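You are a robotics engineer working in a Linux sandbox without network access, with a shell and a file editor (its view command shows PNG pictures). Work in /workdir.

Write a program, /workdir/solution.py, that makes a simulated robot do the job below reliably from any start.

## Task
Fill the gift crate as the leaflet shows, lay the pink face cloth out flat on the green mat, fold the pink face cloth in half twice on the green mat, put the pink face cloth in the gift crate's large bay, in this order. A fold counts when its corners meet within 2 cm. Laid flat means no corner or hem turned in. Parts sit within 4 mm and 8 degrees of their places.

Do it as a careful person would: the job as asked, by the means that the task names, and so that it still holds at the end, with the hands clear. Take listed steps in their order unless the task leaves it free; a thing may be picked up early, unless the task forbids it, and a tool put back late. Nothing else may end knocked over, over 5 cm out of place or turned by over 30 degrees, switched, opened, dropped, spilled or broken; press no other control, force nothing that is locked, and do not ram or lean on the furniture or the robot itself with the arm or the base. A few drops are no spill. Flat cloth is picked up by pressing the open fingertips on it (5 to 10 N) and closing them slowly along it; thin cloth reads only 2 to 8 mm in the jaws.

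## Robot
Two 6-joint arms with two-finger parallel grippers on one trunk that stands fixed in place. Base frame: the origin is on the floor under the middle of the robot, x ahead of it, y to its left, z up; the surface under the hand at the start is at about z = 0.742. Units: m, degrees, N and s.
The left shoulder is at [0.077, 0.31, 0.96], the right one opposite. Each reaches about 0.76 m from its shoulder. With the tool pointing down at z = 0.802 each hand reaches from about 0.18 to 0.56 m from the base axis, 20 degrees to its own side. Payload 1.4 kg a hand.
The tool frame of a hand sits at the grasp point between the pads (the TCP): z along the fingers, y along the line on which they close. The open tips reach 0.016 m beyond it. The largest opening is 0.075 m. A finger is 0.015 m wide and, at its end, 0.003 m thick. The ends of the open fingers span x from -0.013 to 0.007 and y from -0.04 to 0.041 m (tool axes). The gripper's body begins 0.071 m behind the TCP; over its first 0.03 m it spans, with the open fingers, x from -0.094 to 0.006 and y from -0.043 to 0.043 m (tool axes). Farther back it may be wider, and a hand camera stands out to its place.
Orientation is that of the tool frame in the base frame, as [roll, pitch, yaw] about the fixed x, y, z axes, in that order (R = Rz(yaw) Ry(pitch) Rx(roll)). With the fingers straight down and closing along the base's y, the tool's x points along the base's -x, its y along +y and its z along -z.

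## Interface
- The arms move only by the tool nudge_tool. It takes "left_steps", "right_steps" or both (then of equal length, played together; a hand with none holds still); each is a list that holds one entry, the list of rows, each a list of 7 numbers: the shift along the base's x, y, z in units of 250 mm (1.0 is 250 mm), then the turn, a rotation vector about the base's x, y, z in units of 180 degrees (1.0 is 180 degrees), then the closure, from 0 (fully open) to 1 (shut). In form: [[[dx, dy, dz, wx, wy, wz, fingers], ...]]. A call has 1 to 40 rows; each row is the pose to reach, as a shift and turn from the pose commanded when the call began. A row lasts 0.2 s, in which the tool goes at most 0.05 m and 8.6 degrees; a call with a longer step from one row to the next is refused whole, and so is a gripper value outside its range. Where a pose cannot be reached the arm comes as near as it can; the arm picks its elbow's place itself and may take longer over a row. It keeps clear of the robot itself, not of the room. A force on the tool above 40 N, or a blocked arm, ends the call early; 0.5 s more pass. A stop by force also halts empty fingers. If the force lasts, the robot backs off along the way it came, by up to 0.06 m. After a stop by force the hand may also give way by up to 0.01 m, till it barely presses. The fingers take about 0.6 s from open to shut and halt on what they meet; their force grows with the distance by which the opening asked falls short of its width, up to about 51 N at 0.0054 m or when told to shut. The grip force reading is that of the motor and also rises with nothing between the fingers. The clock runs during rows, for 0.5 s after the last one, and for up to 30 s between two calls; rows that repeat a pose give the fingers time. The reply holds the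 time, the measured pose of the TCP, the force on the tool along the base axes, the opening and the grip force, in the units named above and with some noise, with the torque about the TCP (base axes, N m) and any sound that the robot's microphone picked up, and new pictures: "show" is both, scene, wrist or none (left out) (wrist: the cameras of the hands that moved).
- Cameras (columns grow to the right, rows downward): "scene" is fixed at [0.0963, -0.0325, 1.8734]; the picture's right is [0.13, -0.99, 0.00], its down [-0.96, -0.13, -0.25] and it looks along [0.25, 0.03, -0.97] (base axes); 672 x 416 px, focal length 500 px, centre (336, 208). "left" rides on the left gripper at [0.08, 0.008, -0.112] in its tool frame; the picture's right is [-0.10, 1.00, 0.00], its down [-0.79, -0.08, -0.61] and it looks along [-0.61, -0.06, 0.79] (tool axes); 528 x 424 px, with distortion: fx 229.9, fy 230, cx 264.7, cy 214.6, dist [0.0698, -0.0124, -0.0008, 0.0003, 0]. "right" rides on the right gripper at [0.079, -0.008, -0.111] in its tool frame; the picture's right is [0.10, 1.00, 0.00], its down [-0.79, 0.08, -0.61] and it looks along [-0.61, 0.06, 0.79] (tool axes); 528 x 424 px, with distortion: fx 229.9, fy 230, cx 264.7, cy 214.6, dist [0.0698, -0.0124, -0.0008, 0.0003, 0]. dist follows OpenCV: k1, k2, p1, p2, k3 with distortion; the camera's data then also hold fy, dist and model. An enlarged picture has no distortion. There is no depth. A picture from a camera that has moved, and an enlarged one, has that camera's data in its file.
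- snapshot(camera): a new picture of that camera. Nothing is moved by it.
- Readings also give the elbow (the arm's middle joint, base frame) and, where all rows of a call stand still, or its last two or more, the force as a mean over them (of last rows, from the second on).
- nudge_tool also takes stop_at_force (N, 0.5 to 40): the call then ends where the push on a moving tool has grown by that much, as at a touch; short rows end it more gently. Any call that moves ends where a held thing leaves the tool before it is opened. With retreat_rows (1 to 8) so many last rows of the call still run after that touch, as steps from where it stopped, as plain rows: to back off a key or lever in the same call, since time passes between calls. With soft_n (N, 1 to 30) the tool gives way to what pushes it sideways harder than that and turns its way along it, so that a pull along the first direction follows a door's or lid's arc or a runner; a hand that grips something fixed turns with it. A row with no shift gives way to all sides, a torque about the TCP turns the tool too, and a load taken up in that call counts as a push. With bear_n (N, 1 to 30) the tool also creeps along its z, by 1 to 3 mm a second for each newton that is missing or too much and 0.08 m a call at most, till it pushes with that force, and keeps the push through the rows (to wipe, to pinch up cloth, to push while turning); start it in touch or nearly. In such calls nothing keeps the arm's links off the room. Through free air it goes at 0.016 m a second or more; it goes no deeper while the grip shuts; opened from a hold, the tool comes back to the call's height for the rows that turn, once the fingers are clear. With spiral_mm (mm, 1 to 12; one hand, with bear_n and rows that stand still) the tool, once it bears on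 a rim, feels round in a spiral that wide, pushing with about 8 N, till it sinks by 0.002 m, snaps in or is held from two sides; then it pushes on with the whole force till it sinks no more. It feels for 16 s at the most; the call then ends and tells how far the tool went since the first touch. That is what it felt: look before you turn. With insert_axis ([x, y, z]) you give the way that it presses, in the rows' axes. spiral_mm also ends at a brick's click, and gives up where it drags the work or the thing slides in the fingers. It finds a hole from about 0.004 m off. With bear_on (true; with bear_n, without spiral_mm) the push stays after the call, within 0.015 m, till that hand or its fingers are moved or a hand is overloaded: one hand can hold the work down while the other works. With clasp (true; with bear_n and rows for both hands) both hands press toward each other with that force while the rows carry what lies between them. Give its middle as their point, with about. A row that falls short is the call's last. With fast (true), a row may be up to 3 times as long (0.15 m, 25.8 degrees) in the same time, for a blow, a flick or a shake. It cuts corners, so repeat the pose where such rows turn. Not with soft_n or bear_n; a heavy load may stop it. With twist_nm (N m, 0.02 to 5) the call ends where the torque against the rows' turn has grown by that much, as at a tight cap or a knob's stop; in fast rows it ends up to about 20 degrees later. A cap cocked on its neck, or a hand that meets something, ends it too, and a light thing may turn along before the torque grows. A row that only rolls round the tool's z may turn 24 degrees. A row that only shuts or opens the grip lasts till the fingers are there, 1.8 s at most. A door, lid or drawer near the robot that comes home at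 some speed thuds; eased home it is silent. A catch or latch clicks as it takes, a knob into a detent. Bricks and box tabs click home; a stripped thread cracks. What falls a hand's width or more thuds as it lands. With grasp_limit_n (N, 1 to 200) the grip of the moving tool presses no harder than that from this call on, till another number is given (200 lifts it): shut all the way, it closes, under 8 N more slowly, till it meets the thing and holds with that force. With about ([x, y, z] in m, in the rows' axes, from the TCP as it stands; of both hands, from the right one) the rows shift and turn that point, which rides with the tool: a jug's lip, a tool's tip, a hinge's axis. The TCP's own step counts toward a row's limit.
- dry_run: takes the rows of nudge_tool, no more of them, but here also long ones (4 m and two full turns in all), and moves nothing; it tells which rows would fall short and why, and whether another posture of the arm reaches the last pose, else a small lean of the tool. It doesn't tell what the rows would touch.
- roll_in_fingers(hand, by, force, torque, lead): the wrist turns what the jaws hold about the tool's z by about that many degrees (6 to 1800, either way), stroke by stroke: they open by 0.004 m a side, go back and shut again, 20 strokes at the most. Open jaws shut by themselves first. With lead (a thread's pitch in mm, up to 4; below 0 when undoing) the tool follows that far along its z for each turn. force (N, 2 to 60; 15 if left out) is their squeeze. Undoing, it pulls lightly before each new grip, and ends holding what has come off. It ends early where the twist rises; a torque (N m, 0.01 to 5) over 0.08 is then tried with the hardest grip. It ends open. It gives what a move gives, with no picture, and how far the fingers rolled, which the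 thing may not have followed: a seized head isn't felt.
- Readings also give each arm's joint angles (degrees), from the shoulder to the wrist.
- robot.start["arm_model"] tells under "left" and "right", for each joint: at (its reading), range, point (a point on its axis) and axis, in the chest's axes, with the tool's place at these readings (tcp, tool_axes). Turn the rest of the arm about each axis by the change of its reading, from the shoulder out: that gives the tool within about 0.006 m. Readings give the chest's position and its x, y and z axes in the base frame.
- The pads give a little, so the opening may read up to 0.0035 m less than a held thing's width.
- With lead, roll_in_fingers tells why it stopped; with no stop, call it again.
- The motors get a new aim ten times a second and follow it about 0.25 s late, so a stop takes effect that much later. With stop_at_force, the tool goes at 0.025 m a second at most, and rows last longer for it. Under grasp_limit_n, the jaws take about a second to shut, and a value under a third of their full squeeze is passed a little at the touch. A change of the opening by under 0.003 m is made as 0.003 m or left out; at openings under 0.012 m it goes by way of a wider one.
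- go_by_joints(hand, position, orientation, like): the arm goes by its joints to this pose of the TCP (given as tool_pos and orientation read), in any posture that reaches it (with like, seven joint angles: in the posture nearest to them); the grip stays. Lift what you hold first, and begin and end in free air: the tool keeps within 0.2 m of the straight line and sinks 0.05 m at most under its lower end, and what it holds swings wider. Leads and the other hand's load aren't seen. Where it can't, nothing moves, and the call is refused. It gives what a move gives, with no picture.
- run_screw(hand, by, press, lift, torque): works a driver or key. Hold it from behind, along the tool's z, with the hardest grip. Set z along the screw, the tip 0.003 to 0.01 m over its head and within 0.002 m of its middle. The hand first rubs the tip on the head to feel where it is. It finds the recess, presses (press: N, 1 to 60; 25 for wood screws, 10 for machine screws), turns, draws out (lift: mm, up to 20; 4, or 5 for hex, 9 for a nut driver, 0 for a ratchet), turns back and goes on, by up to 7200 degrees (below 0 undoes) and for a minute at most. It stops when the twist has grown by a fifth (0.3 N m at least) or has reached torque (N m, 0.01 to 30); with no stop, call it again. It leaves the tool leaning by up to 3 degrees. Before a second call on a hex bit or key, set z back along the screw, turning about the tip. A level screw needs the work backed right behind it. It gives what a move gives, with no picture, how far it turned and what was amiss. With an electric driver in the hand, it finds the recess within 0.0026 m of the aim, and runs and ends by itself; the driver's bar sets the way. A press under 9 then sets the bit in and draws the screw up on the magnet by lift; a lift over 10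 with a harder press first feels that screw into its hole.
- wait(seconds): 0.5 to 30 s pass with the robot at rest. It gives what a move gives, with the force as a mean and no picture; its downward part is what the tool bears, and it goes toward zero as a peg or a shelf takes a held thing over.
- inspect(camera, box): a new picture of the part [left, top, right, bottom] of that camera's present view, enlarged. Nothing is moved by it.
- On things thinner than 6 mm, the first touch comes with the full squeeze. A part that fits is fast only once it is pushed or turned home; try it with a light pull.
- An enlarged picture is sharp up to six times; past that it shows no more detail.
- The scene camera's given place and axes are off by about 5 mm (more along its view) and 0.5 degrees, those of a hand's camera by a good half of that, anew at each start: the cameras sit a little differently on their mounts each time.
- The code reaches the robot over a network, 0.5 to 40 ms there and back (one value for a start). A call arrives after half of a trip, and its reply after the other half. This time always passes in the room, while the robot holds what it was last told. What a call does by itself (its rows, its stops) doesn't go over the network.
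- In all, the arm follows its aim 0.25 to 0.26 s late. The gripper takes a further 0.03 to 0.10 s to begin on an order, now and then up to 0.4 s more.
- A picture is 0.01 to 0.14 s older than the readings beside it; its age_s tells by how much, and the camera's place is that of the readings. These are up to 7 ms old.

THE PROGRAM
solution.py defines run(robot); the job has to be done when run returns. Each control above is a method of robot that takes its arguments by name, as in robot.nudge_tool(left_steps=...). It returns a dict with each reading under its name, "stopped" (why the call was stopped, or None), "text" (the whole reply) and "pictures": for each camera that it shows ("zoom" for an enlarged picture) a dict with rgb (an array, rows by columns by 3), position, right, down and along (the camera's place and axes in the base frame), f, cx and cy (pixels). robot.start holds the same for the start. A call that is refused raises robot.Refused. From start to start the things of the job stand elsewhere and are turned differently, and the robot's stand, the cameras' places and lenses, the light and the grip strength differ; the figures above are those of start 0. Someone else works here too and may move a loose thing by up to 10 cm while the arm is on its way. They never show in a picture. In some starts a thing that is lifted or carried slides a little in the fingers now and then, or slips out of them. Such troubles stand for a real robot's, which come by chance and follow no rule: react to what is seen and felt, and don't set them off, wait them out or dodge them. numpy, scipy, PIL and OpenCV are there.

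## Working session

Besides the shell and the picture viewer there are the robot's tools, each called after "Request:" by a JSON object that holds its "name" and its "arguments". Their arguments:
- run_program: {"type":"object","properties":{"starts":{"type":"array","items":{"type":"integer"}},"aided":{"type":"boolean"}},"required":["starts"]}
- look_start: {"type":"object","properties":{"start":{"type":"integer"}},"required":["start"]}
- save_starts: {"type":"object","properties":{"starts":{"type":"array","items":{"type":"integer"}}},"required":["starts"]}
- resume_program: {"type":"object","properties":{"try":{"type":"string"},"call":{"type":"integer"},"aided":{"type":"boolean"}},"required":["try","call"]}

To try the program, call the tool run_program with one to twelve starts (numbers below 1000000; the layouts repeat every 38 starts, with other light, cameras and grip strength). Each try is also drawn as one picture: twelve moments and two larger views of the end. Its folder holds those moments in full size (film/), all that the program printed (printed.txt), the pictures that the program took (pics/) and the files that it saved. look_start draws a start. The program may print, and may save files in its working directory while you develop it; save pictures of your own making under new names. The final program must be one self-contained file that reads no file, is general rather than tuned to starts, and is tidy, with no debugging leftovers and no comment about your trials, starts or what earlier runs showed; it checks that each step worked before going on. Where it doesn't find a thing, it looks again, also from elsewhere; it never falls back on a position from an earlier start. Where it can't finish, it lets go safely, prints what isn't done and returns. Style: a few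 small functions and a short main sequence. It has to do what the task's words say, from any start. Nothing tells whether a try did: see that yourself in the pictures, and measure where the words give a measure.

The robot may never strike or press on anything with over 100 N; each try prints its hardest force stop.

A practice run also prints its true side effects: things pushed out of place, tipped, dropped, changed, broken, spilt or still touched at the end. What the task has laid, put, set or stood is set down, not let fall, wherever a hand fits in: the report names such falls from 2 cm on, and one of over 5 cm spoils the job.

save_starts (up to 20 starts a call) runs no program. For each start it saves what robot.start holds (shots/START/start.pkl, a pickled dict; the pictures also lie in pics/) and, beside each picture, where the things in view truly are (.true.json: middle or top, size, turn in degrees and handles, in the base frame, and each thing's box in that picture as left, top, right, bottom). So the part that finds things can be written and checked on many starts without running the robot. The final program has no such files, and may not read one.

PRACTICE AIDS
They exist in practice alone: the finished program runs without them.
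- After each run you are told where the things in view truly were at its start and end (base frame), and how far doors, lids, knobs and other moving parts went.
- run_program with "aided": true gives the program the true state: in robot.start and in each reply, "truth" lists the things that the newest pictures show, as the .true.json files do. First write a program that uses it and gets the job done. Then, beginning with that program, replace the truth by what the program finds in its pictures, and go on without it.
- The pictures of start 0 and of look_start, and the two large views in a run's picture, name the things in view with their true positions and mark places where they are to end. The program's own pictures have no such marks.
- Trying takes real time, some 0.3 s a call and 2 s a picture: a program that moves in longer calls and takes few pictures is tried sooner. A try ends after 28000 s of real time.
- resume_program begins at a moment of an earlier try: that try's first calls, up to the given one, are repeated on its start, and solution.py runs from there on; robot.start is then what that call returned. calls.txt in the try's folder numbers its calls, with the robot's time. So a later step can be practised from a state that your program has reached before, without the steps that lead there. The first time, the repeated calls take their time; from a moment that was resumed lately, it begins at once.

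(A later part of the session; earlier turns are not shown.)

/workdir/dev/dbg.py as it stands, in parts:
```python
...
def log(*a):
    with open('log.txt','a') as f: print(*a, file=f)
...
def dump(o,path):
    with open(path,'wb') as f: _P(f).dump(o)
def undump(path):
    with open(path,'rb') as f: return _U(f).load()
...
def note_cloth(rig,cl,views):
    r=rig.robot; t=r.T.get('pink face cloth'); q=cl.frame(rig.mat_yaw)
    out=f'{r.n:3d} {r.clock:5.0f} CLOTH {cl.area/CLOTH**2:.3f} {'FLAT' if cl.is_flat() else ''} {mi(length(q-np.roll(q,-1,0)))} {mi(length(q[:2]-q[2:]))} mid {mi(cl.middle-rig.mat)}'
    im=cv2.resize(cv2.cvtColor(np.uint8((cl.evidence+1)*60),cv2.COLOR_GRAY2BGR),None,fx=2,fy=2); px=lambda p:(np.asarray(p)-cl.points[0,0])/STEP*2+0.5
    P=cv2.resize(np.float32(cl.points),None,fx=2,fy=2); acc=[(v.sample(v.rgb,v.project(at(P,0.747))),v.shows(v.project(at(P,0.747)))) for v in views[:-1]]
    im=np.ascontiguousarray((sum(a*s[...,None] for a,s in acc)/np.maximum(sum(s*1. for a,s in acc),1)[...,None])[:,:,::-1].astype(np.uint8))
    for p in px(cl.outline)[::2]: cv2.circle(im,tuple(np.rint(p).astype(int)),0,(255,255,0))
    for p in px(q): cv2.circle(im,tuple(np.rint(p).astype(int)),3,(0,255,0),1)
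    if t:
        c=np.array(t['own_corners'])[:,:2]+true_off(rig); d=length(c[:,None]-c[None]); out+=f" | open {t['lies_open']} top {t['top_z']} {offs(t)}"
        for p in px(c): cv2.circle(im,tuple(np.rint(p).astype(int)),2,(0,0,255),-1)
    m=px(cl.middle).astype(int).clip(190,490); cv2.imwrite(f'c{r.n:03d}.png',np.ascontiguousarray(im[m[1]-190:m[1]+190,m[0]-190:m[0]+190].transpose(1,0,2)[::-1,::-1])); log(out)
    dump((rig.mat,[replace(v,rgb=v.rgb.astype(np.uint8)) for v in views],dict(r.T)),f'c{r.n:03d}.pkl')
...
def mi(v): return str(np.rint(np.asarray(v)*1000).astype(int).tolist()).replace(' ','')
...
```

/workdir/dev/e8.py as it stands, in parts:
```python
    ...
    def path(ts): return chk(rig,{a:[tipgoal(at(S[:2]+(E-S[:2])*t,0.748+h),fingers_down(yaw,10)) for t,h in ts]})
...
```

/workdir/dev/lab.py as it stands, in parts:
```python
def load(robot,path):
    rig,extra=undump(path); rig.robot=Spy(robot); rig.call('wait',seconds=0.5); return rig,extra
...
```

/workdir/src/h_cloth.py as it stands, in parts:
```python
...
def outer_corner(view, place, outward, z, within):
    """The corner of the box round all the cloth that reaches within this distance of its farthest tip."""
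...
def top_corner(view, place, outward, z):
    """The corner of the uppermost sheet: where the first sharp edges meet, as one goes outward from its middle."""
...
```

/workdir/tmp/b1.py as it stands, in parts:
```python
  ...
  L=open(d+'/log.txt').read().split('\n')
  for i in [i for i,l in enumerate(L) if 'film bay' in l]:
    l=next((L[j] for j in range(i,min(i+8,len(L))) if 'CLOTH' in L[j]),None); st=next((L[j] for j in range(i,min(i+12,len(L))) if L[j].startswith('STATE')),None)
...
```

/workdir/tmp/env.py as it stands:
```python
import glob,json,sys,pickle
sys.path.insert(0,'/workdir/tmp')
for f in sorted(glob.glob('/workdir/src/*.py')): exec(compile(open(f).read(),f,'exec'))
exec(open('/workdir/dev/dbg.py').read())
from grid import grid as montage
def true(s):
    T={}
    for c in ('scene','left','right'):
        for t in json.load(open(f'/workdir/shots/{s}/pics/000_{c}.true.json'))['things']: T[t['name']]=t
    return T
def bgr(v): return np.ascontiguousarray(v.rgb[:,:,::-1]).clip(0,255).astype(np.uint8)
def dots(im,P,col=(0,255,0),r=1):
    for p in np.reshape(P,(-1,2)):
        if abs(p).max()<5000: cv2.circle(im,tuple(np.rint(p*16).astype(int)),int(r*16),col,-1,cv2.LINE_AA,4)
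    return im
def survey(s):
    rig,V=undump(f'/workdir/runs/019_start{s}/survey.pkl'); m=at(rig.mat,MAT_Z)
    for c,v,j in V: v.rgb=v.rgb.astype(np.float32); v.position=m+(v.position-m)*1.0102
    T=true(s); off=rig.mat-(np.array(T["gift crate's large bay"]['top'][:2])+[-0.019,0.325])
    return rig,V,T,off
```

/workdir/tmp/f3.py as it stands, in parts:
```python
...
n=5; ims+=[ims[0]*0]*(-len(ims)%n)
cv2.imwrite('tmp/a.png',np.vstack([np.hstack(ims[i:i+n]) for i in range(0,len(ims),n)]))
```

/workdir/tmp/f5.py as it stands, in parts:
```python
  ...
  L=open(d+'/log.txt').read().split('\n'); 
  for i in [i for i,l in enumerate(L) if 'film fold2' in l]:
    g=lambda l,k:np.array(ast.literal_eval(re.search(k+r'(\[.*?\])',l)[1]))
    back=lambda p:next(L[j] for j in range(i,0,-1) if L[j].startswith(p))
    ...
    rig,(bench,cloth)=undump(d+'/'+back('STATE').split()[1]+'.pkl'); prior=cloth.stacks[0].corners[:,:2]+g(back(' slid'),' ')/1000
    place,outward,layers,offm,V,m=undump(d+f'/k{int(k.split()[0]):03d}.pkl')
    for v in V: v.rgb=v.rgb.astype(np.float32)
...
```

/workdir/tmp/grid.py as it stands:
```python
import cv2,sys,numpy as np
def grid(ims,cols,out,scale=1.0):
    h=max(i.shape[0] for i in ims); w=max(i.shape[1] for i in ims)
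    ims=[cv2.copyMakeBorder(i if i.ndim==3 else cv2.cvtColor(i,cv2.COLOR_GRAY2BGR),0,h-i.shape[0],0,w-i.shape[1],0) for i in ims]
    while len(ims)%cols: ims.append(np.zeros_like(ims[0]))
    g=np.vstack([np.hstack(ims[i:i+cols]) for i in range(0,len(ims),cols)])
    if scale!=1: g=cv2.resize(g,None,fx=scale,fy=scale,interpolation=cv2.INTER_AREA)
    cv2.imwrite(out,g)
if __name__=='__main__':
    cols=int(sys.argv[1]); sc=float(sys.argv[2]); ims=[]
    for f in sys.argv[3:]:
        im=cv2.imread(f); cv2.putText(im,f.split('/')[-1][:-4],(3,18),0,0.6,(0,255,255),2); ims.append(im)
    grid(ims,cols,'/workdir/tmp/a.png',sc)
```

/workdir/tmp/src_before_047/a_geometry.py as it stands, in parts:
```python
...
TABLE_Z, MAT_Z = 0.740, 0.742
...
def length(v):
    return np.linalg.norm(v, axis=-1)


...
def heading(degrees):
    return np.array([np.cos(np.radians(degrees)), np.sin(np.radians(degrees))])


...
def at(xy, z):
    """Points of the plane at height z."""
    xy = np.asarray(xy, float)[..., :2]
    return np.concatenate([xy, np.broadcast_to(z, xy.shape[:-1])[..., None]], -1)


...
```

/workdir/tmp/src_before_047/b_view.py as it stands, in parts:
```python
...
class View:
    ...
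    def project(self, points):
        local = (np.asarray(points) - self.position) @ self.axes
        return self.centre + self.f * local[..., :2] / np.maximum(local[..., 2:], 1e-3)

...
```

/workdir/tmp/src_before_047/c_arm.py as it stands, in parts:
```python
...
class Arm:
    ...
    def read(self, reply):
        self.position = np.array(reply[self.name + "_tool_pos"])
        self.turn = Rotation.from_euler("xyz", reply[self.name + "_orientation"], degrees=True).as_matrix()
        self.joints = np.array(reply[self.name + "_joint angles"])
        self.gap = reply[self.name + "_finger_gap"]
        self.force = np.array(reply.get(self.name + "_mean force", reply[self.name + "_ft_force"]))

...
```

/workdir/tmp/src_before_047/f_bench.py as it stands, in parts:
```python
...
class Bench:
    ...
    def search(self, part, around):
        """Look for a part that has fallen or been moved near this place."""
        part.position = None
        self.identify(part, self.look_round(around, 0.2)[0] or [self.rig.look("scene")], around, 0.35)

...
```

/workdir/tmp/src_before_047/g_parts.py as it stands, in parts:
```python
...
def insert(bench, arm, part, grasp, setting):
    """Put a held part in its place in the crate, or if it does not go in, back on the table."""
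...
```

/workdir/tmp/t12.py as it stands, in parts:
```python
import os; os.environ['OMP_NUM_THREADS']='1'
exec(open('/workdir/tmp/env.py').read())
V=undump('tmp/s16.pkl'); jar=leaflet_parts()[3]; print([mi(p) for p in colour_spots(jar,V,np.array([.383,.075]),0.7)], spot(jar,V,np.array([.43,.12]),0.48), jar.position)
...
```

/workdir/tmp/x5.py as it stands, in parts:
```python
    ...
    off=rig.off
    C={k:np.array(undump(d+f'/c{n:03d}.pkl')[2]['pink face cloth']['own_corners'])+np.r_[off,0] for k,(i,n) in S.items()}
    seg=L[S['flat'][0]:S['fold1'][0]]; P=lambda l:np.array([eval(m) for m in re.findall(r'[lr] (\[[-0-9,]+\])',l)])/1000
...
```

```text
truly, parts that move: brown soap box left front ear turns from 90 (shut) to 0 (open) degrees: 0 at the start, 0 to 0 on the way, 0 at the end; brown soap box inner wall turns from 90 (shut) to 0 (open) degrees: 0 at the start, 0 to 0 on the way, 0 at the end; brown soap box wall top turns from 90 (shut) to 0 (open) degrees: 0 at the start, 0 to 0 on the way, 0 at the end; brown soap box front wall turns from 90 (shut) to 0 (open) degrees: -0 at the start, -0 to -0 on the way, -0 at the end; brown soap box left side turns from 90 (shut) to 0 (open) degrees: 0 at the start, 0 to 0 on the way, 0 at the end; brown soap box left back ear turns from 90 (shut) to 0 (open) degrees: 0 at the start, 0 to 0 on the way, 0 at the end
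clock 1242

start 17: the program ran to its end; ended at 1025 s after 626 calls; force stops 0; side effects: none; picture: runs/047_start17/film.png
truly, at the start (base frame, m): soap dish middle [0.352, 0.176, 0.751], turned 83.0 degrees; round soap middle [0.468, 0.21, 0.752], turned -113.0 degrees; bath oil vial middle [0.755, 0.208, 0.776], turned -47.0 degrees; salt jar middle [0.564, 0.199, 0.773], turned -94.0 degrees; pink face cloth middle [0.503, -0.048, 0.763], its own corners [[0.476, 0.022, 0.745], [0.451, -0.079, 0.745], [0.579, -0.167, 0.745], [0.528, 0.049, 0.746]], 35% lying open; green mat top [0.483, -0.075, 0.742], turned 90.0 degrees; gift crate's large bay top [0.502, -0.4, 0.745], turned 90.0 degrees; yellow cap middle [0.362, 0.391, 0.753], turned -90.0 degrees; pink cap middle [0.362, 0.35, 0.753], turned -90.0 degrees; green cap middle [0.403, 0.391, 0.753], turned -90.0 degrees; green cap middle [0.362, 0.309, 0.753], turned -90.0 degrees; yellow cap middle [0.403, 0.35, 0.753], turned -90.0 degrees; cap tray middle [0.403, 0.35, 0.744], turned -90.0 degrees; pink cap middle [0.444, 0.391, 0.753], turned -90.0 degrees; yellow cap middle [0.403, 0.309, 0.753], turned -90.0 degrees; gift crate middle [0.458, -0.4, 0.756], turned -90.0 degrees
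truly, at the end (base frame, m): soap dish middle [0.364, -0.354, 0.769], turned 90.0 degrees; round soap middle [0.361, -0.353, 0.793], turned 51.0 degrees; bath oil vial middle [0.362, -0.419, 0.794], turned 44.0 degrees; salt jar middle [0.363, -0.468, 0.791], turned -139.0 degrees; pink face cloth middle [0.5, -0.394, 0.757], its own corners [[0.445, -0.449, 0.748], [0.439, -0.461, 0.749], [0.435, -0.458, 0.756], [0.438, -0.452, 0.774]], 27% lying open; green mat top [0.483, -0.075, 0.742], turned 90.0 degrees; gift crate's large bay top [0.502, -0.4, 0.745], turned 90.0 degrees; yellow cap middle [0.362, 0.391, 0.753], turned -90.0 degrees; lavender soap middle [0.418, -0.595, 0.752], turned -86.0 degrees; mint lip balm middle [0.422, 0.704, 0.776], turned -40.0 degrees; green cap middle [0.403, 0.391, 0.753], turned -90.0 degrees; pink cap middle [0.362, 0.35, 0.753], turned -90.0 degrees; gift crate middle [0.458, -0.4, 0.756], turned -90.0 degrees; brown soap box left front ear middle [0.371, -0.709, 0.741], turned to 0.0 degrees (shut 90.0, open 0.0); yellow cap middle [0.403, 0.35, 0.753], turned -90.0 degrees; pink cap middle [0.444, 0.391, 0.753], turned -90.0 degrees
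truly, parts that move: brown soap box left front ear turns from 90 (shut) to 0 (open) degrees: 0 at the start, 0 to 0 on the way, 0 at the end; brown soap box left side turns from 90 (shut) to 0 (open) degrees: 0 at the start, 0 to 0 on the way, 0 at the end; brown soap box left back ear turns from 90 (shut) to 0 (open) degrees: 0 at the start, 0 to 0 on the way, 0 at the end; brown soap box inner wall turns from 90 (shut) to 0 (open) degrees: 0 at the start, 0 to 0 on the way, 0 at the end; brown soap box wall top turns from 90 (shut) to 0 (open) degrees: 0 at the start, 0 to 0 on the way, 0 at the end; brown soap box front wall turns from 90 (shut) to 0 (open) degrees: -0 at the start, -0 to -0 on the way, -0 at the end
clock 1025

start 19: the program ran to its end; ended at 946 s after 539 calls; force stops 0; side effects: none; picture: runs/047_start19/film.png
truly, at the start (base frame, m): soap dish middle [0.288, 0.101, 0.753], turned -29.0 degrees; round soap middle [0.477, 0.146, 0.752], turned 31.0 degrees; bath oil vial middle [0.378, 0.13, 0.776], turned 152.0 degrees; salt jar middle [0.308, 0.19, 0.773], turned 4.0 degrees; pink face cloth middle [0.447, -0.162, 0.762], its own corners [[0.442, -0.089, 0.745], [0.39, -0.164, 0.745], [0.485, -0.302, 0.745], [0.504, -0.086, 0.747]], 36% lying open; gift crate's large bay top [0.452, -0.45, 0.745], turned 90.0 degrees; yellow cap middle [0.312, 0.341, 0.753], turned -90.0 degrees; green cap middle [0.353, 0.341, 0.753], turned -90.0 degrees; pink cap middle [0.312, 0.3, 0.753], turned -90.0 degrees; pink cap middle [0.394, 0.341, 0.753], turned -90.0 degrees; yellow cap middle [0.353, 0.3, 0.753], turned -90.0 degrees; cap tray middle [0.353, 0.3, 0.744], turned -90.0 degrees; green cap middle [0.394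, 0.3, 0.753], turned -90.0 degrees; green cap middle [0.312, 0.259, 0.753], turned -90.0 degrees; yellow cap middle [0.353, 0.259, 0.753], turned -90.0 degrees; pink cap middle [0.394, 0.259, 0.753], turned -90.0 degrees
truly, at the end (base frame, m): soap dish middle [0.313, -0.403, 0.769], turned -90.0 degrees; round soap middle [0.311, -0.403, 0.793], turned -134.0 degrees; bath oil vial middle [0.312, -0.47, 0.794], turned 120.0 degrees; salt jar middle [0.31, -0.517, 0.791], turned 155.0 degrees; pink face cloth middle [0.452, -0.445, 0.758], its own corners [[0.384, -0.507, 0.759], [0.389, -0.504, 0.77], [0.381, -0.497, 0.748], [0.391, -0.509, 0.749]], 26% lying open; green mat top [0.433, -0.125, 0.742], turned 90.0 degrees; gift crate's large bay top [0.45, -0.452, 0.745], turned 90.0 degrees; lavender soap middle [0.368, -0.645, 0.752], turned -86.0 degrees; mint lip balm middle [0.372, 0.654, 0.776], turned -40.0 degrees; gift crate middle [0.406, -0.451, 0.756], turned -90.0 degrees; yellow cap middle [0.312, 0.341, 0.753], turned -90.0 degrees; honey lip balm middle [0.372, 0.7, 0.776], turned -90.0 degrees; rose lip balm middle [0.418, 0.654, 0.776], turned -40.0 degrees; green cap middle [0.353, 0.341, 0.753], turned -90.0 degrees; brown soap box left front ear middle [0.321, -0.759, 0.741], turned to 0.0 degrees (shut 90.0, open 0.0); lip balm display middle [0.463, 0.5, 0.782], turned -90.0 degrees
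truly, parts that move: brown soap box left front ear turns from 90 (shut) to 0 (open) degrees: 0 at the start, 0 to 0 on the way, 0 at the end; brown soap box left side turns from 90 (shut) to 0 (open) degrees: 0 at the start, 0 to 0 on the way, 0 at the end; brown soap box left back ear turns from 90 (shut) to 0 (open) degrees: 0 at the start, 0 to 0 on the way, 0 at the end; brown soap box inner wall turns from 90 (shut) to 0 (open) degrees: 0 at the start, 0 to 0 on the way, 0 at the end; brown soap box front wall turns from 90 (shut) to 0 (open) degrees: -0 at the start, -0 to -0 on the way, -0 at the end
clock 946

start 21: the program ran to its end; ended at 932 s after 610 calls; force stops 0; side effects: none; picture: runs/047_start21/film.png
truly, at the start (base frame, m): soap dish middle [0.247, 0.254, 0.751], turned 11.0 degrees; round soap middle [0.488, 0.189, 0.753], turned -148.0 degrees; bath oil vial middle [0.352, 0.283, 0.776], turned 62.0 degrees; salt jar middle [0.571, 0.205, 0.773], turned -29.0 degrees; pink face cloth middle [0.394, -0.014, 0.763], its own corners [[0.376, 0.065, 0.751], [0.339, -0.039, 0.745], [0.454, -0.139, 0.745], [0.441, 0.078, 0.747]], 35% lying open; green mat top [0.383, -0.025, 0.742], turned 90.0 degrees; gift crate's large bay top [0.402, -0.35, 0.745], turned 90.0 degrees; pink cap middle [0.344, 0.359, 0.753], turned -90.0 degrees; yellow cap middle [0.303, 0.359, 0.753], turned -90.0 degrees; green cap middle [0.262, 0.359, 0.753], turned -90.0 degrees; green cap middle [0.344, 0.4, 0.753], turned -90.0 degrees; yellow cap middle [0.303, 0.4, 0.753], turned -90.0 degrees; display sign middle [0.458, 0.4, 0.78], turned -90.0 degrees; pink cap middle [0.262, 0.4, 0.753], turned -90.0 degrees; cap tray middle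 [0.303, 0.4, 0.744], turned -90.0 degrees; sign rest middle [0.458, 0.4, 0.749], turned -90.0 degrees
truly, at the end (base frame, m): soap dish middle [0.262, -0.302, 0.769], turned 90.0 degrees; round soap middle [0.262, -0.303, 0.793], turned 153.0 degrees; bath oil vial middle [0.262, -0.369, 0.794], turned 116.0 degrees; salt jar middle [0.263, -0.416, 0.791], turned -101.0 degrees; pink face cloth middle [0.407, -0.353, 0.757], its own corners [[0.344, -0.406, 0.768], [0.342, -0.412, 0.748], [0.344, -0.42, 0.752], [0.346, -0.424, 0.757]], 26% lying open; green mat top [0.383, -0.025, 0.742], turned 90.0 degrees; gift crate's large bay top [0.402, -0.35, 0.745], turned 90.0 degrees; lavender soap middle [0.318, -0.545, 0.752], turned -86.0 degrees; yellow cap middle [0.262, 0.441, 0.753], turned -90.0 degrees; green cap middle [0.303, 0.441, 0.753], turned -90.0 degrees; pink cap middle [0.262, 0.4, 0.753], turned -90.0 degrees; brown soap box left front ear middle [0.271, -0.659, 0.741], turned to 0.0 degrees (shut 90.0, open 0.0); pink cap middle [0.344, 0.441, 0.753], turned -90.0 degrees; yellow cap middle [0.303, 0.4, 0.753], turned -90.0 degrees; cap tray middle [0.303, 0.4, 0.744], turned -90.0 degrees; green cap middle [0.262, 0.359, 0.753], turned -90.0 degrees
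truly, parts that move: brown soap box left side turns from 90 (shut) to 0 (open) degrees: 0 at the start, 0 to 0 on the way, 0 at the end; brown soap box front wall turns from 90 (shut) to 0 (open) degrees: -0 at the start, -0 to -0 on the way, -0 at the end; brown soap box left front ear turns from 90 (shut) to 0 (open) degrees: 0 at the start, 0 to 0 on the way, 0 at the end; brown soap box inner wall turns from 90 (shut) to 0 (open) degrees: 0 at the start, 0 to 0 on the way, 0 at the end; brown soap box wall top turns from 90 (shut) to 0 (open) degrees: 0 at the start, 0 to 0 on the way, 0 at the end; brown soap box left back ear turns from 90 (shut) to 0 (open) degrees: 0 at the start, 0 to 0 on the way, 0 at the end; brown soap box back wall turns from 90 (shut) to 0 (open) degrees: -0 at the start, -0 to -0 on the way, -0 at the end; brown soap box left lid wing turns from 90 (shut) to 0 (open) degrees: 0 at the start, 0 to 0 on the way, 0 at the end
clock 932

start 22: the program ran to its end; ended at 1238 s after 737 calls; force stops 0; side effects: none; picture: runs/047_start22/film.png
truly, at the start (base frame, m): soap dish middle [0.322, 0.204, 0.751], turned 158.0 degrees; round soap middle [0.475, 0.215, 0.752], turned 150.0 degrees; bath oil vial middle [0.669, 0.274, 0.776], turned 47.0 degrees; salt jar middle [0.661, 0.188, 0.773], turned 138.0 degrees; pink face cloth middle [0.401, -0.051, 0.763], its own corners [[0.37, 0.017, 0.747], [0.358, -0.083, 0.745], [0.486, -0.159, 0.745], [0.439, 0.049, 0.746]], 34% lying open; green mat top [0.433, -0.075, 0.742], turned 90.0 degrees; gift crate's large bay top [0.452, -0.4, 0.745], turned 90.0 degrees; yellow cap middle [0.312, 0.391, 0.753], turned -90.0 degrees; green cap middle [0.353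, 0.391, 0.753], turned -90.0 degrees; pink cap middle [0.312, 0.35, 0.753], turned -90.0 degrees; yellow cap middle [0.353, 0.35, 0.753], turned -90.0 degrees; pink cap middle [0.394, 0.391, 0.753], turned -90.0 degrees; green cap middle [0.312, 0.309, 0.753], turned -90.0 degrees; cap tray middle [0.353, 0.35, 0.744], turned -90.0 degrees; green cap middle [0.394, 0.35, 0.753], turned -90.0 degrees; yellow cap middle [0.353, 0.309, 0.753], turned -90.0 degrees
truly, at the end (base frame, m): soap dish middle [0.313, -0.355, 0.769], turned 90.0 degrees; round soap middle [0.312, -0.354, 0.793], turned 61.0 degrees; bath oil vial middle [0.312, -0.421, 0.794], turned 168.0 degrees; salt jar middle [0.311, -0.467, 0.791], turned -148.0 degrees; pink face cloth middle [0.451, -0.397, 0.757], its own corners [[0.39, -0.462, 0.751], [0.383, -0.463, 0.756], [0.388, -0.447, 0.767], [0.387, -0.455, 0.748]], 26% lying open; green mat top [0.433, -0.075, 0.742], turned 90.0 degrees; gift crate's large bay top [0.452, -0.403, 0.745], turned 90.0 degrees; lavender soap middle [0.368, -0.595, 0.752], turned -86.0 degrees; yellow cap middle [0.312, 0.391, 0.753], turned -90.0 degrees; green cap middle [0.353, 0.391, 0.753], turned -90.0 degrees; mint lip balm middle [0.372, 0.704, 0.776], turned -40.0 degrees; pink cap middle [0.312, 0.35, 0.753], turned -90.0 degrees; gift crate middle [0.408, -0.402, 0.756], turned -90.0 degrees; brown soap box left front ear middle [0.321, -0.709, 0.741], turned to 0.0 degrees (shut 90.0, open 0.0); pink cap middle [0.394, 0.391, 0.753], turned -90.0 degrees; yellow cap middle [0.353, 0.35, 0.753], turned -90.0 degrees
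truly, parts that move: brown soap box inner wall turns from 90 (shut) to 0 (open) degrees: 0 at the start, 0 to 0 on the way, 0 at the end; brown soap box left side turns from 90 (shut) to 0 (open) degrees: 0 at the start, 0 to 0 on the way, 0 at the end; brown soap box left front ear turns from 90 (shut) to 0 (open) degrees: 0 at the start, 0 to 0 on the way, 0 at the end; brown soap box front wall turns from 90 (shut) to 0 (open) degrees: -0 at the start, -0 to -0 on the way, -0 at the end; brown soap box left back ear turns from 90 (shut) to 0 (open) degrees: 0 at the start, 0 to 0 on the way, 0 at the end; brown soap box wall top turns from 90 (shut) to 0 (open) degrees: 0 at the start, 0 to 0 on the way, 0 at the end; brown soap box left lid wing turns from 90 (shut) to 0 (open) degrees: 0 at the start, 0 to 0 on the way, 0 at the end
clock 1238

start 23: the program ran to its end; ended at 720 s after 448 calls; force stops 0; side effects: none; picture: runs/047_start23/film.png
truly, at the start (base frame, m): soap dish middle [0.228, 0.139, 0.751], turned -101.0 degrees; round soap middle [0.514, 0.202, 0.752], turned 40.0 degrees; bath oil vial middle [0.424, 0.142, 0.776], turned 58.0 degrees; salt jar middle [0.566, 0.107, 0.773], turned 82.0 degrees; pink face cloth middle [0.359, -0.088, 0.761], its own corners [[0.335, -0.013, 0.751], [0.302, -0.114, 0.745], [0.419, -0.215, 0.745], [0.399, 0.002, 0.749]], 36% lying open; green mat top [0.333, -0.125, 0.742], turned 90.0 degrees; gift crate's large bay top [0.352, -0.45, 0.745], turned 90.0 degrees; pink cap middle [0.294, 0.341, 0.753], turned -90.0 degrees; green cap middle [0.253, 0.341, 0.753], turned -90.0 degrees; lip balm display middle [0.363, 0.5, 0.782], turned -90.0 degrees; yellow cap middle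 [0.212, 0.341, 0.753], turned -90.0 degrees; green cap middle [0.294, 0.3, 0.753], turned -90.0 degrees; yellow cap middle [0.253, 0.3, 0.753], turned -90.0 degrees; display sign middle [0.408, 0.3, 0.78], turned -90.0 degrees; pink cap middle [0.212, 0.3, 0.753], turned -90.0 degrees; cap tray middle [0.253, 0.3, 0.744], turned -90.0 degrees
truly, at the end (base frame, m): soap dish middle [0.228, -0.404, 0.769], turned -89.0 degrees; round soap middle [0.225, -0.403, 0.793], turned -154.0 degrees; bath oil vial middle [0.227, -0.469, 0.794], turned -121.0 degrees; salt jar middle [0.227, -0.516, 0.791], turned -112.0 degrees; pink face cloth middle [0.364, -0.449, 0.758], its own corners [[0.304, -0.511, 0.768], [0.298, -0.507, 0.748], [0.305, -0.516, 0.752], [0.303, -0.517, 0.759]], 26% lying open; green mat top [0.333, -0.125, 0.742], turned 90.0 degrees; gift crate's large bay top [0.366, -0.449, 0.745], turned 91.0 degrees; mint lip balm middle [0.272, 0.654, 0.776], turned -40.0 degrees; rose lip balm middle [0.318, 0.654, 0.776], turned -40.0 degrees; gift crate middle [0.322, -0.449, 0.756], turned -89.0 degrees; lavender soap middle [0.268, -0.645, 0.752], turned -86.0 degrees; honey lip balm middle [0.272, 0.7, 0.776], turned -90.0 degrees; lip balm display middle [0.363, 0.5, 0.782], turned -90.0 degrees; honey lip balm middle [0.364, 0.654, 0.776], turned 10.0 degrees; filling block middle [0.318, 0.7, 0.75], turned -90.0 degrees; rose lip balm middle [0.364, 0.7, 0.776], turned 10.0 degrees
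truly, parts that move: brown soap box left front ear turns from 90 (shut) to 0 (open) degrees: 0 at the start, 0 to 0 on the way, 0 at the end; brown soap box left side turns from 90 (shut) to 0 (open) degrees: 0 at the start, 0 to 0 on the way, 0 at the end; brown soap box left back ear turns from 90 (shut) to 0 (open) degrees: 0 at the start, 0 to 0 on the way, 0 at the end; brown soap box front wall turns from 90 (shut) to 0 (open) degrees: -0 at the start, -0 to -0 on the way, -0 at the end; brown soap box wall top turns from 90 (shut) to 0 (open) degrees: 0 at the start, 0 to 0 on the way, 0 at the end; brown soap box inner wall turns from 90 (shut) to 0 (open) degrees: 0 at the start, 0 to 0 on the way, 0 at the end; brown soap box left lid wing turns from 90 (shut) to 0 (open) degrees: 0 at the start, 0 to 0 on the way, 0 at the end
clock 720
```

```bash
cd /workdir && tmp/S 047 | cut -c1-330; grep -h "crate seen" runs/047*/log.txt
```

```text
== 1
 @414 A0.31 S0; g4.2/3.4 @448 A1.06 FLAT S1; g5.3/3.8 @485 A0.54 s7/5 s14/16 S2 30[4,-16] 21[4,-3] 01[-11,266] 32[-11,253]
 g8.7 @536 A0.27 s15/17 S3 30[1,-17] 21[0,-3] 01[1,12] 32[2,-2] MAX 17
 sc30 g10.3 MOVED @588 A0.29 s33/25 S-1 30[5,-17] 21[2,-24] 01[-1,-8] 32[2,-1] MAX 25
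 g3.4~~ @630 A0.37 S0; g4.6/5.7 @666 A0.32 S0; !other g3.8/2.7 !other !other !other !other @700 A0.40 S0; g4.2~~ @729 A0.45 S0; g4.6/2.7 @764 A0.65 S0; g4.2/5.3 @797 A0.97 S0; g4.2/4.2 @830 A1.06 FLAT S1; g3.8/3.8 @870 A0.54 s11/10 s21/22 S2 30[7,-7] 21[-16,-15] 01[-20,-267] 32[3,-259]
 g6.5 @921 A0.27 s11/11 S3 30[5,-8] 21[-10,-4] 01[-11,0] 32[4,-4] MAX 11
 sc30 sc0.02)): MOVED
== 10
 MOVED @337 A0.36 S0; g6.4/3.5 @370 A1.06 FLAT S1; g4.2/3.5 !robot !robot @407 A0.54 s5/3 s13/12 S2 30[7,-10] 21[3,1] 01[11,267] 32[15,256]
 g7.7 @460 A0.26 s17/19 S3 30[8,-17] 21[-1,0] 01[-4,14] 32[5,-3] MAX 19
 sc30 g11.8 MOVED @508 A0.28 s16/18 S4 30[8,-16] 21[-4,-1] 01[-9,13] 32[3,-2] MAX 18

== 12
 @338 A0.33 S0; g0.0/4.6 @370 A0.45 S0; g4.6/4.2 @403 A1.06 FLAT S1; g4.2/3.8 @441 A0.54 s12/9 s11/14 S2 30[-3,-14] 21[9,-1] 01[-16,266] 32[-28,253]
 g6.5 @493 A0.27 s15/13 S3 30[-7,-5] 21[6,-1] 01[13,1] 32[0,-3] MAX 13
 sc30 g11.0 MOVED @541 A0.28 s10/13 S4 30[-4,-2] 21[5,-10] 01[10,-8] 32[1,0] MAX 13

== 13
 MOVED @297 A0.32 S0; g4.1/2.9 @332 A1.07 FLAT S1; g4.2/3.4 !robot !robot @370 A0.53 s16/6 s9/11 S2 30[4,-10] 21[6,-1] 01[-5,267] 32[-7,258]
 g8.8 @423 A0.27 s17/15 S-1 30[-1,-14] 21[3,-1] 01[13,8] 32[9,-5] MAX 15
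 g1.4 @460 A0.27 S-1; g8.8~~ @490 A0.30 S0; g1.7~~ @520 A0.53 S0; g4.3/6.3 @553 A0.79 @568 A0.80 S0; g4.6~~ @600 A0.68 S0; g4.2/5.0 @635 A0.95 S0; g3.6/3.9 @669 A0.96 S0; g6.4/3.8 @703 A1.02 S0; g4.1/4.1 @738 A1.06 FLAT S1; g3.6/3.6 !robot @777 A0.54 s30/19 s17/17 S-1 30[19,-1] 21[-11,-13] 01[3,-267] 32[33,-255]
 g5.0~~ @829 A0.37 S0; g4.1/7.1 @864 A0.94 S0; g4.5/3.6
== 15
 @234 A0.32 S0; g4.0/4.8 @268 A1.07 FLAT S1; g4.2/3.4 @305 A0.54 s9/6 s8/12 S2 30[0,-12] 21[5,-4] 01[1,265] 32[-4,257]
 g8.4 @356 A0.26 s18/17 S-1 30[-7,-15] 21[2,-4] 01[8,12] 32[-1,1] MAX 17
 g4.0~~ @396 A0.41 S0; g8.4/5.8 @429 A0.66 S0; g7.2/3.8 @462 A0.69 S0; g3.6~~ @492 A0.40 S0; g4.0/3.8 @526 A1.07 FLAT S1; g3.2/3.2 @563 A0.54 s14/12 s17/18 S2 30[19,-256] 21[-3,-268] 01[-10,-15] 32[12,-3]
 g8.4 @614 A0.27 s14/13 S3 30[5,-3] 21[-11,-3] 01[-4,-5] 32[12,-5] MAX 13
 sc30 g10.6 MOVED @665 A0.28 s10/18 S4 30[7,-2] 21[-8,5] 01[-3,-6] 32[12,-13] MAX 18

== 17
 @292 A0.34 S0; g4.4/4.8 @327 A1.06 FLAT S1; !take g2.0/3.7 @367 A0.59 @382 A0.59 s64/32 s2/197 S-1 30[165,-108] 21[26,-19] 01[59,259] 32[198,170]
 g3.4~~ @434 A0.55 S0; g3.7/3.4 @467 A1.06 FLAT S1; g3.4/5.1 @506 A0.52 s7/5 s5/7 S2 30[-30,260] 21[-32,259] 01[3,4] 32[5,5]
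 g7.8 @560 A0.26 s14/15 S3 30[-7,10] 21[-6,4] 01[4,5] 32[3,11] MAX 15
 sc30 g10.5 MOVED @605 A0.28 s8/13 S4 30[-7,-3] 21[-4,3] 01[6,12] 32[3,6] MAX 13

== 19
 @209 A0.35 S0; g2.6/3.8 @246 A0.43 S0; g3.5/4.2 @280 A0.39 S0; g4.5/4.3 @314 A0.88 S0; g4.5/4.2 @349 A0.95 S0; g4.8/6.1 @383 A1.07 FLAT S1; g2.9/4.2 @420 A0.54 s13/14 s13/15 S2 30[17,-258] 21[-5,-266] 01[-9,-12] 32[13,-4]
 g7.8 @473 A0.26 s14/13 S3 30[5,-3] 21[-11,-6] 01[-6,-7] 32[10,-4] MAX 13
 sc30 g11.2 MOVED @518 A0.28 s12/16 S4 30[7,-2] 21[-8,7] 01[-5,-3] 32[10,-12] MAX 16

== 21
 @418 A0.35 S0; g4.4/3.0 @452 A1.07 FLAT S1; g4.0/4.2 @490 A0.54 s8/6 s12/14 S2 30[-1,-14] 21[6,0] 01[17,267] 32[10,253]
 g6.8 @541 A0.26 s16/15 S3 30[-6,-14] 21[3,-1] 01[9,8] 32[0,-5] MAX 15
 sc30 g10.8 MOVED @589 A0.28 s16/18 S4 30[2,-18] 21[2,-8] 01[2,6] 32[2,-4] MAX 18

== 22
 @291 A0.33 S0; g5.4/5.1 @325 A1.06 FLAT S1; g4.7/3.7 @365 A0.54 s6/4 s18/17 S2 30[-7,-16] 21[3,-3] 01[5,265] 32[-5,252]
 g6.7 @419 A0.26 s12/11 S3 30[-7,-4] 21[0,-3] 01[11,0] 32[4,-1] MAX 11
 sc30 g11.0 MOVED @468 A0.28 s43/13 S-1 30[-2,-7] 21[1,-9] 01[6,-5] 32[3,-3] MAX 13
 g3.8~~ @510 A0.38 S0; g3.9/4.7 @543 A0.54 S0; g5.8/4.0 @577 A1.05 FLAT S1; g4.2/3.8 @615 A0.54 s7/7 s14/15 S2 30[-6,4] 21[11,10] 01[28,-260] 32[11,-266]
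 g5.0 @668 A0.26 s18/19 S3 30[-4,0] 21[8,16] 01[7,-2] 32[-5,-18] MAX 19
 sc30 g11.5 MOVED @716 A0.28 s17/17 S4 30[-3,7] 21[5,16] 01[7,1] 32[-1,-8] MAX 17

== 23
 MOVED @258 A0.35 S0; g4.2/3.4 @292 A1.07 FLAT S1; g4.2/3.6 !robot @331 A0.54 s15/12 s14/16 S2 30[-4,-15] 21[10,-6] 01[20,267] 32[6,258]
 g6.8 @383 A0.27 s15/14 S3 30[-8,-6] 21[8,-6] 01[14,1] 32[-2,1] MAX 14
 sc30 g11.0 MOVED @427 A0.29 s6/11 S4 30[-1,-6] 21[7,-9] 01[6,-4] 32[-2,-1] MAX 11

== 3
 @326 A0.34 S0; g3.9/3.1 @359 A1.08 FLAT S1; g3.9/3.9 !robot @396 A0.55 s17/15 s14/14 S2 30[1,-14] 21[14,-6] 01[-6,266] 32[-19,258]
 g8.7 @448 A0.27 s17/16 S-1 30[-5,-7] 21[11,-6] 01[16,-1] 32[0,-2] MAX 16
 g1.4 @484 A0.27 S-1; g4.8~~ @513 A0.40 S0; g8.7/3.4 @549 A0.82 @564 A0.81 S0; g3.9/3.9 @598 A0.97 S0; g4.2/3.9 @632 A1.07 FLAT S1; g3.9/3.6 @670 A0.55 s15/16 s11/17 S2 30[-16,260] 21[7,267] 01[14,-8] 32[-9,-15]
 g6.7 @723 A0.26 s15/15 S3 30[-12,4] 21[9,2] 01[13,-8] 32[-8,-6] MAX 15
 sc30 g11.8 MOVED @767 A0.28 s17/17 S4 30[-11,3] 21[5,-6] 01[11,-13] 32[-5,-4] MAX 17

== 8
 @241 A0.38 S0; g4.2/4.6 @277 A1.06 FLAT S1; !force g5.5/3.6 @317 A0.53 s9/7 s13/16 S2 30[-5,-15] 21[5,-5] 01[20,266] 32[10,256]
 g6.5 !take @369 A0.26 s11/11 S3 30[-7,-8] 21[1,-5] 01[5,2] 32[-3,-1] MAX 11
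 sc30 g10.9 MOVED @417 A0.28 s9/10 S4 30[-2,-8] 21[2,-9] 01[0,-2] 32[-4,-1] MAX 10

568   921 crate seen True 97 0.69 moved [-1.6, -0.5, -0.2]
491   753 crate seen True 147 0.91 moved [0.7, -0.7, -0.5]
524   845 crate seen True 109 0.77 moved [-0.9, -0.4, -0.3]
645  1177 crate seen True 142 0.87 moved [3.7, 1.6, -0.4]
592   978 crate seen True 120 0.88 moved [-1.5, -0.1, 0.2]
505   899 crate seen True 116 0.85 moved [-0.9, -0.0, 0.0]
572   874 crate seen True 104 0.76 moved [0.1, -0.8, -0.3]
451   709 crate seen True 111 0.76 moved [-0.6, -0.4, -0.2]
699  1179 crate seen True 110 0.75 moved [1.9, -0.4, -1.0]
414   674 crate seen True 110 0.80 moved [-0.3, 2.0, -0.1]
754  1348 crate seen True 109 0.75 moved [-1.2, -0.7, -0.3]
400   634 crate seen True 125 0.81 moved [1.8, -0.4, -1.1]
```

```bash
cd /workdir && cat > tmp/f6.py <<'E'
import sys,glob,re,ast,numpy as np
np.set_printoptions(precision=1,suppress=True,linewidth=200)
g=lambda l,k:np.array(ast.literal_eval(re.search(' '+k+r'(\[.*?\])',l)[1]),float)
def corners(l):
    c1=g(l,'c1'); c2=c1+g(l,'21'); c0=c1+g(l,'01'); c3=c0+g(l,'30'); return np.array([c0,c1,c2,c3])
R=[]
for d in sorted(sum((glob.glob(f'/workdir/runs/{r}_*') for r in sys.argv[1:]),[])):
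    L=[l for l in open(d+'/log.txt') if re.search('CLOTH|^STAGE|film (fold|bay)|^ shut',l)]
    seq=[];last=None;arm=''
    for l in L:
        if 'CLOTH' in l: last=l
        elif l.startswith('STAGE'): seq.append((int(l.split()[1]),last,arm))
        elif l.startswith(' shut'): arm=l.split()[1]
    for i,(s,l,_) in enumerate(seq):
        if s==2 and i+1<len(seq) and 'MAX' in seq[i+1][1]:
            c=corners(l); right=np.argsort(c[:,1])[:2]; left=np.argsort(c[:,1])[2:]
            pk=lambda j:eval(open(d+'/log.txt').read() and '0')
            import pickle
            n=int(l.split()[0]); 
            sys.path.insert(0,'tmp'); 
            if 'undump' not in globals(): exec(open('tmp/env.py').read())
            T=undump(d+f'/c{n:03d}.pkl')[2]['pink face cloth']; z=np.array(T['own_corners'])[:,2]
            order=[*right[np.argsort(z[right])],*left[np.argsort(-z[left])]]
            a=c[order]; b=corners(seq[i+1][1])[order]
            row=[a[1]-a[0],a[2]-a[3],*(b[1:]-b[0])]; sp=lambda p:np.linalg.norm(p[:,None]-p,axis=-1).max()
            out=f"{d[14:].replace('_start','_'):7s}{seq[i+1][2]} f1 R{mi(row[0]/1e3):9s} L{mi(row[1]/1e3):9s} f2 "+' '.join(f'{mi(v/1e3):9s}' for v in row[2:])+f' {sp(b):2.0f}'
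            e=np.full((3,2),np.nan)
            if seq[i+1][0]==3 and i+2<len(seq) and 'MAX' in seq[i+2][1]:
                q=corners(seq[i+2][1])[order]; e=q[1:]-q[0]; out+=' bay '+' '.join(f'{mi(v/1e3):9s}' for v in e)+f' {sp(q):2.0f}'
            print(out); R.append(np.r_[np.ravel(row),e.ravel(),(e-row[2:]).ravel()])
R=np.array(R); np.set_printoptions(precision=1); print(np.nanmean(R,0).reshape(-1,2).tolist().__repr__()[:0],np.nanmean(R,0)); print(np.nanstd(R,0))
E
python3 tmp/f6.py 047
```

```text
047_1  l f1 R[4,-3]    L[4,-16]   f2 [0,-3]    [2,-5]    [1,12]    17 bay [2,-24]   [4,-25]   [-1,-8]   25
047_1  l f1 R[7,-7]    L[-16,-15] f2 [5,-8]    [1,-4]    [11,0]    11
047_10 r f1 R[3,1]     L[7,-10]   f2 [-1,0]    [4,-3]    [-4,14]   19 bay [-4,-1]   [-1,-3]   [-9,13]   18
047_12 r f1 R[9,-1]    L[-3,-14]  f2 [6,-1]    [6,-4]    [13,1]    13 bay [5,-10]   [6,-10]   [10,-8]   13
047_13 l f1 R[6,-1]    L[4,-10]   f2 [3,-1]    [12,-6]   [13,8]    15
047_15 l f1 R[5,-4]    L[0,-12]   f2 [2,-4]    [1,-3]    [8,12]    17
047_15 l f1 R[12,-3]   L[-10,-15] f2 [12,-5]   [7,-2]    [11,3]    13 bay [12,-13]  [5,-11]   [8,-5]    18
047_17 r f1 R[-3,-4]   L[-5,-5]   f2 [-4,-5]   [-10,-1]  [-7,10]   15 bay [-6,-12]  [-10,-9]  [-7,-3]   13
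047_19 r f1 R[13,-4]   L[-9,-12]  f2 [10,-4]   [5,-1]    [11,6]    13 bay [10,-12]  [3,-10]   [8,-7]    16
047_21 l f1 R[6,0]     L[-1,-14]  f2 [3,-1]    [3,-6]    [9,8]     15 bay [2,-8]    [4,-12]   [2,6]     18
047_22 r f1 R[3,-3]    L[-7,-16]  f2 [0,-3]    [4,-4]    [11,0]    11 bay [1,-9]    [4,-12]   [6,-5]    13
047_22 r f1 R[6,-4]    L[-11,-10] f2 [4,0]     [-3,2]    [5,18]    19 bay [3,-7]    [-4,-8]   [1,8]     17
047_23 r f1 R[10,-6]   L[-4,-15]  f2 [8,-6]    [6,-5]    [14,1]    14 bay [7,-9]    [5,-10]   [6,-4]    11
047_3  r f1 R[14,-6]   L[1,-14]   f2 [11,-6]   [11,-8]   [16,-1]   16
047_3  r f1 R[14,-8]   L[-9,-15]  f2 [13,-8]   [1,-4]    [9,2]     15 bay [11,-13]  [0,-10]   [5,-6]    17
047_8  l f1 R[5,-5]    L[-5,-15]  f2 [1,-5]    [-2,-6]   [5,2]     11 bay [2,-9]    [-2,-10]  [0,-2]    10
 [  7.1  -3.6  -4.  -13.    4.6  -3.8   3.   -3.8   7.9   6.    3.8 -10.6   1.2 -10.8   2.4  -1.8  -0.6  -7.2  -0.8  -7.6  -4.1  -8.2]
[4.5 2.4 6.1 2.9 4.9 2.5 5.2 2.4 6.2 5.7 5.4 5.1 4.5 4.8 5.7 6.6 1.4 4.7 1.7 4.6 2.1 5.1]
```

```bash
cd /workdir && cat > tmp/f7.py <<'E'
import sys; sys.path.insert(0,'tmp')
from env import *
import re,ast
def meas(d,k):
    place,outward,layers,offm,V,m=undump(d+f'/k{int(k.split()[0]):03d}.pkl')
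    for v in V: v.rgb=v.rgb.astype(np.float32)
    low=MAT_Z+(0.003 if offm<0 else 0.006); high=low+0.026; m=m[np.argsort(m[:,2])]
    return np.array([outer_corner(V[-1],place,outward,low,0.0015),top_corner(V[0],place,outward,high),outer_corner(V[0], place, outward, (low + high) / 2, 0.012) - 0.002 * heading(outward)]),m[:,:2],outward
R=[]
for d in sorted(sum((glob.glob(f'/workdir/runs/{r}_*') for r in sys.argv[1:]),[])):
  L=open(d+'/log.txt').read().split('\n'); 
  for i in [i for i,l in enumerate(L) if 'film bay' in l]:
    g=lambda l,k:np.array(ast.literal_eval(re.search(k+r'(\[.*?\])',l)[1]))
    back=lambda p,i:next(j for j in range(i,0,-1) if p in L[j])
    k=next((L[j] for j in range(i,min(i+8,len(L))) if 'STACK 4' in L[j]),None)
    if not k: continue
    f=back('film fold2',i); rig,(bench,cloth)=undump(d+'/'+L[back('STATE',f)].split()[1]+'.pkl'); prior=cloth.stacks[0].corners[:,:2]+g(L[back(' slid',f)],' ')/1000
    R.append((d[14:].replace('_start','_'),prior,meas(d,L[back('STACK 4',i)]),meas(d,k),d,int(k.split()[0])))
pickle.dump(R,open('tmp/f7.pkl','wb'))
E
python3 tmp/f7.py 039 041 047; cat > tmp/f8.py <<'E'
import sys; sys.path.insert(0,'tmp')
from env import *
sp=lambda *P:length(np.array(P)[:,None]-np.array(P)).max()*1000
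O=[]
for name,prior,(a,ma,oa),(b,mb,ob),d,k in pickle.load(open('tmp/f7.pkl','rb')):
    pre=np.r_[prior,a]; xs=np.ptp(pre[:,0]); xs2=max(xs,np.ptp(b[:,0]))
    second=prior[1]-prior[0]
    row=[sp(*mb),sp(*b),1000*np.hypot(xs2,np.ptp(b[:,1])),sp(*b,[b[0,0]+second[0],b[2,1]]),sp(*b,prior[1]+b[1]-a[1]),sp(*pre)]
    O.append(row); print(f'{name:7s}',np.round(row).astype(int),'bot',mi(b[0]-mb[0]),'top',mi(b[1]-mb[3]),'box',mi(b[2]-mb.min(0)),'c',*[mi(p-mb[0]) for p in mb[1:]],'sec',mi(second))
O=np.array(O); O=O[O[:,1]<32]; E=O[:,1:]-O[:,:1]; print(E.mean(0).round(1),E.std(0).round(1),E.min(0).round(1))
E
python3 tmp/f8.py
```

```text
039_1   [17  9 25 23 19 24] bot [3,-15] top [1,-2] box [3,-1] c [10,-14] [6,-7] [6,-5] sec [23,-4]
039_1   [14  9 12 11 10 10] bot [0,0] top [2,-2] box [3,-2] c [9,-5] [10,-5] [-1,3] sec [8,-6]
039_13  [16 14 18 20 14 12] bot [-5,-10] top [-8,-3] box [-5,-1] c [3,-9] [5,-6] [0,7] sec [11,-4]
039_13  [29 28 33 28 33 21] bot [-10,3] top [-8,1] box [-7,3] c [17,13] [12,20] [8,28] sec [21,-4]
039_14  [22 16 19 23 16 17] bot [-4,7] top [-1,-2] box [0,-1] c [-9,1] [2,-3] [-13,13] sec [7,-2]
039_14  [19 15 26 25 23 23] bot [3,0] top [-1,-3] box [3,-4] c [18,-7] [17,-4] [12,4] sec [22,-5]
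039_17  [17 14 14 18 14 17] bot [10,-9] top [0,-2] box [4,0] c [-5,0] [2,-16] [0,-6] sec [6,-2]
039_17  [24 19 31 32 29 26] bot [-8,17] top [2,-2] box [2,-2] c [-16,14] [6,5] [-4,12] sec [25,-1]
039_2   [22 15 18 27 15 15] bot [3,3] top [9,-3] box [11,-3] c [-9,0] [-8,1] [-17,14] sec [11,-4]
039_2   [20 13 16 20 14 14] bot [10,-1] top [9,-4] box [10,-4] c [12,-4] [7,-7] [-8,-1] sec [11,-4]
039_23  [ 9 12 13 19 14 14] bot [0,-5] top [-1,-4] box [-1,-4] c [0,-4] [-3,-9] [-9,-3] sec [8,-2]
039_23  [13  8 20 20 20 20] bot [0,-1] top [-2,-2] box [0,-2] c [11,-7] [8,-4] [6,-2] sec [18,-8]
039_33  [27 27 27 32 27 11] bot [7,-13] top [-1,-2] box [-1,2] c [6,-13] [-6,-8] [-13,6] sec [7,-2]
039_33  [22 13 16 13 17 12] bot [-1,0] top [-2,-3] box [0,7] c [19,-9] [21,-8] [10,11] sec [11,-5]
039_5   [22 18 22 29 18 14] bot [0,0] top [-3,-6] box [-2,-4] c [1,-2] [-6,0] [-12,16] sec [9,-6]
041_0   [ 8  8  8 15 10 10] bot [0,1] top [0,0] box [1,0] c [-4,1] [-7,-1] [-8,0] sec [7,-6]
041_11  [ 9  8 13 17 13 13] bot [0,-4] top [1,-2] box [1,-1] c [0,-5] [-7,-6] [-3,-8] sec [11,-7]
041_14  [24 12 14 15 14 16] bot [4,-14] top [-3,-1] box [0,-2] c [0,-16] [7,-23] [4,-12] sec [7,-4]
041_2   [17  9 14 14 26 34] bot [15,-9] top [8,-2] box [14,-4] c [12,-12] [9,-12] [8,-4] sec [11,-4]
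041_20  [21 13 23 17 22 23] bot [-15,1] top [-3,-1] box [-3,1] c [0,-8] [-20,-6] [-6,-8] sec [9,-10]
041_5   [15 16 21 27 16 11] bot [-1,0] top [-3,-1] box [-1,-4] c [-8,-1] [-8,-3] [-12,9] sec [8,-5]
041_6   [18 10 12 10 10 10] bot [-4,-3] top [-9,2] box [-6,2] c [2,-8] [13,-13] [5,-3] sec [4,-5]
047_1   [25 33 33 36 41 15] bot [1,2] top [-21,-37] box [3,1] c [-2,24] [2,-1] [-3,16] sec [5,-5]
047_10  [18 16 18 21 16 17] bot [0,3] top [0,1] box [1,1] c [-4,-1] [-1,-3] [-9,13] sec [5,-1]
047_12  [13 10 16 12 10 15] bot [-9,-5] top [-10,0] box [-7,-1] c [5,-10] [6,-10] [10,-8] sec [11,-4]
047_15  [18 10 16 16 13 14] bot [0,-2] top [0,0] box [2,1] c [12,-13] [5,-11] [8,-5] sec [12,-7]
047_17  [13  8 12  8 14 14] bot [-3,-10] top [1,-2] box [-1,1] c [-6,-12] [-10,-9] [-7,-3] sec [-4,-5]
047_19  [16 12 16 16 18 14] bot [1,1] top [1,1] box [0,1] c [10,-12] [3,-10] [8,-7] sec [10,-7]
047_21  [18 16 19 16 16 16] bot [-10,-2] top [-9,1] box [-7,3] c [2,-8] [4,-12] [2,6] sec [8,-1]
047_22  [13 43 43 44 50 11] bot [3,-6] top [-33,-32] box [-1,0] c [1,-9] [4,-12] [6,-5] sec [5,-4]
047_22  [17 17 17 17 17 18] bot [-1,-1] top [0,-1] box [-1,-1] c [3,-7] [-4,-8] [1,8] sec [4,-5]
047_23  [11  6 14 13  9 15] bot [0,-7] top [-2,2] box [1,2] c [7,-9] [5,-10] [6,-4] sec [13,-7]
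047_3   [17 17 20 20 21 15] bot [1,3] top [0,-2] box [0,-1] c [11,-13] [0,-10] [5,-6] sec [11,-10]
047_8   [10  9 11 12  9 11] bot [0,-6] top [-2,-1] box [0,-2] c [2,-9] [-2,-10] [0,-2] sec [7,-5]
[-4.2  0.5  1.5 -0.7 -1.4] [3.4 4.2 5.2 4.6 6.1] [-12.2 -10.1  -9.5  -9.6 -16.2]
```

```bash
cd /workdir && cat > tmp/f9.py <<'E'
import sys; sys.path.insert(0,'tmp')
from env import *
ims=[]
R=[r for r in pickle.load(open('tmp/f7.pkl','rb')) if r[0].startswith('047')]
for name,prior,(a,ma,oa),(b,mb,ob),d,k in [R[i] for i in map(int,sys.argv[1:])]:
    place,outward,layers,offm,V,m=undump(d+f'/k{k:03d}.pkl'); col=[]
    for v in V:
        v.rgb=v.rgb.astype(np.float32); im=bgr(v)
        dots(im,v.project(m),(0,0,255),2.5); dots(im,v.project(at(b,np.array([.748,.774,.761]))),(0,255,0),2)
        c=v.project(m).mean(0).astype(int); s=int(v.f*0.045/length(m[0]-v.position)); im=cv2.copyMakeBorder(im,s,s,s,s,0)[c[1]:c[1]+2*s,c[0]:c[0]+2*s]
        col.append(cv2.putText(cv2.resize(im,(330,330)),name,(5,20),0,0.6,(255,255,255)))
    ims.append(np.vstack(col))
cv2.imwrite('tmp/a.png',np.hstack(ims))
E
python3 tmp/f9.py 0 7 3 4
```

```text
(no output)
```

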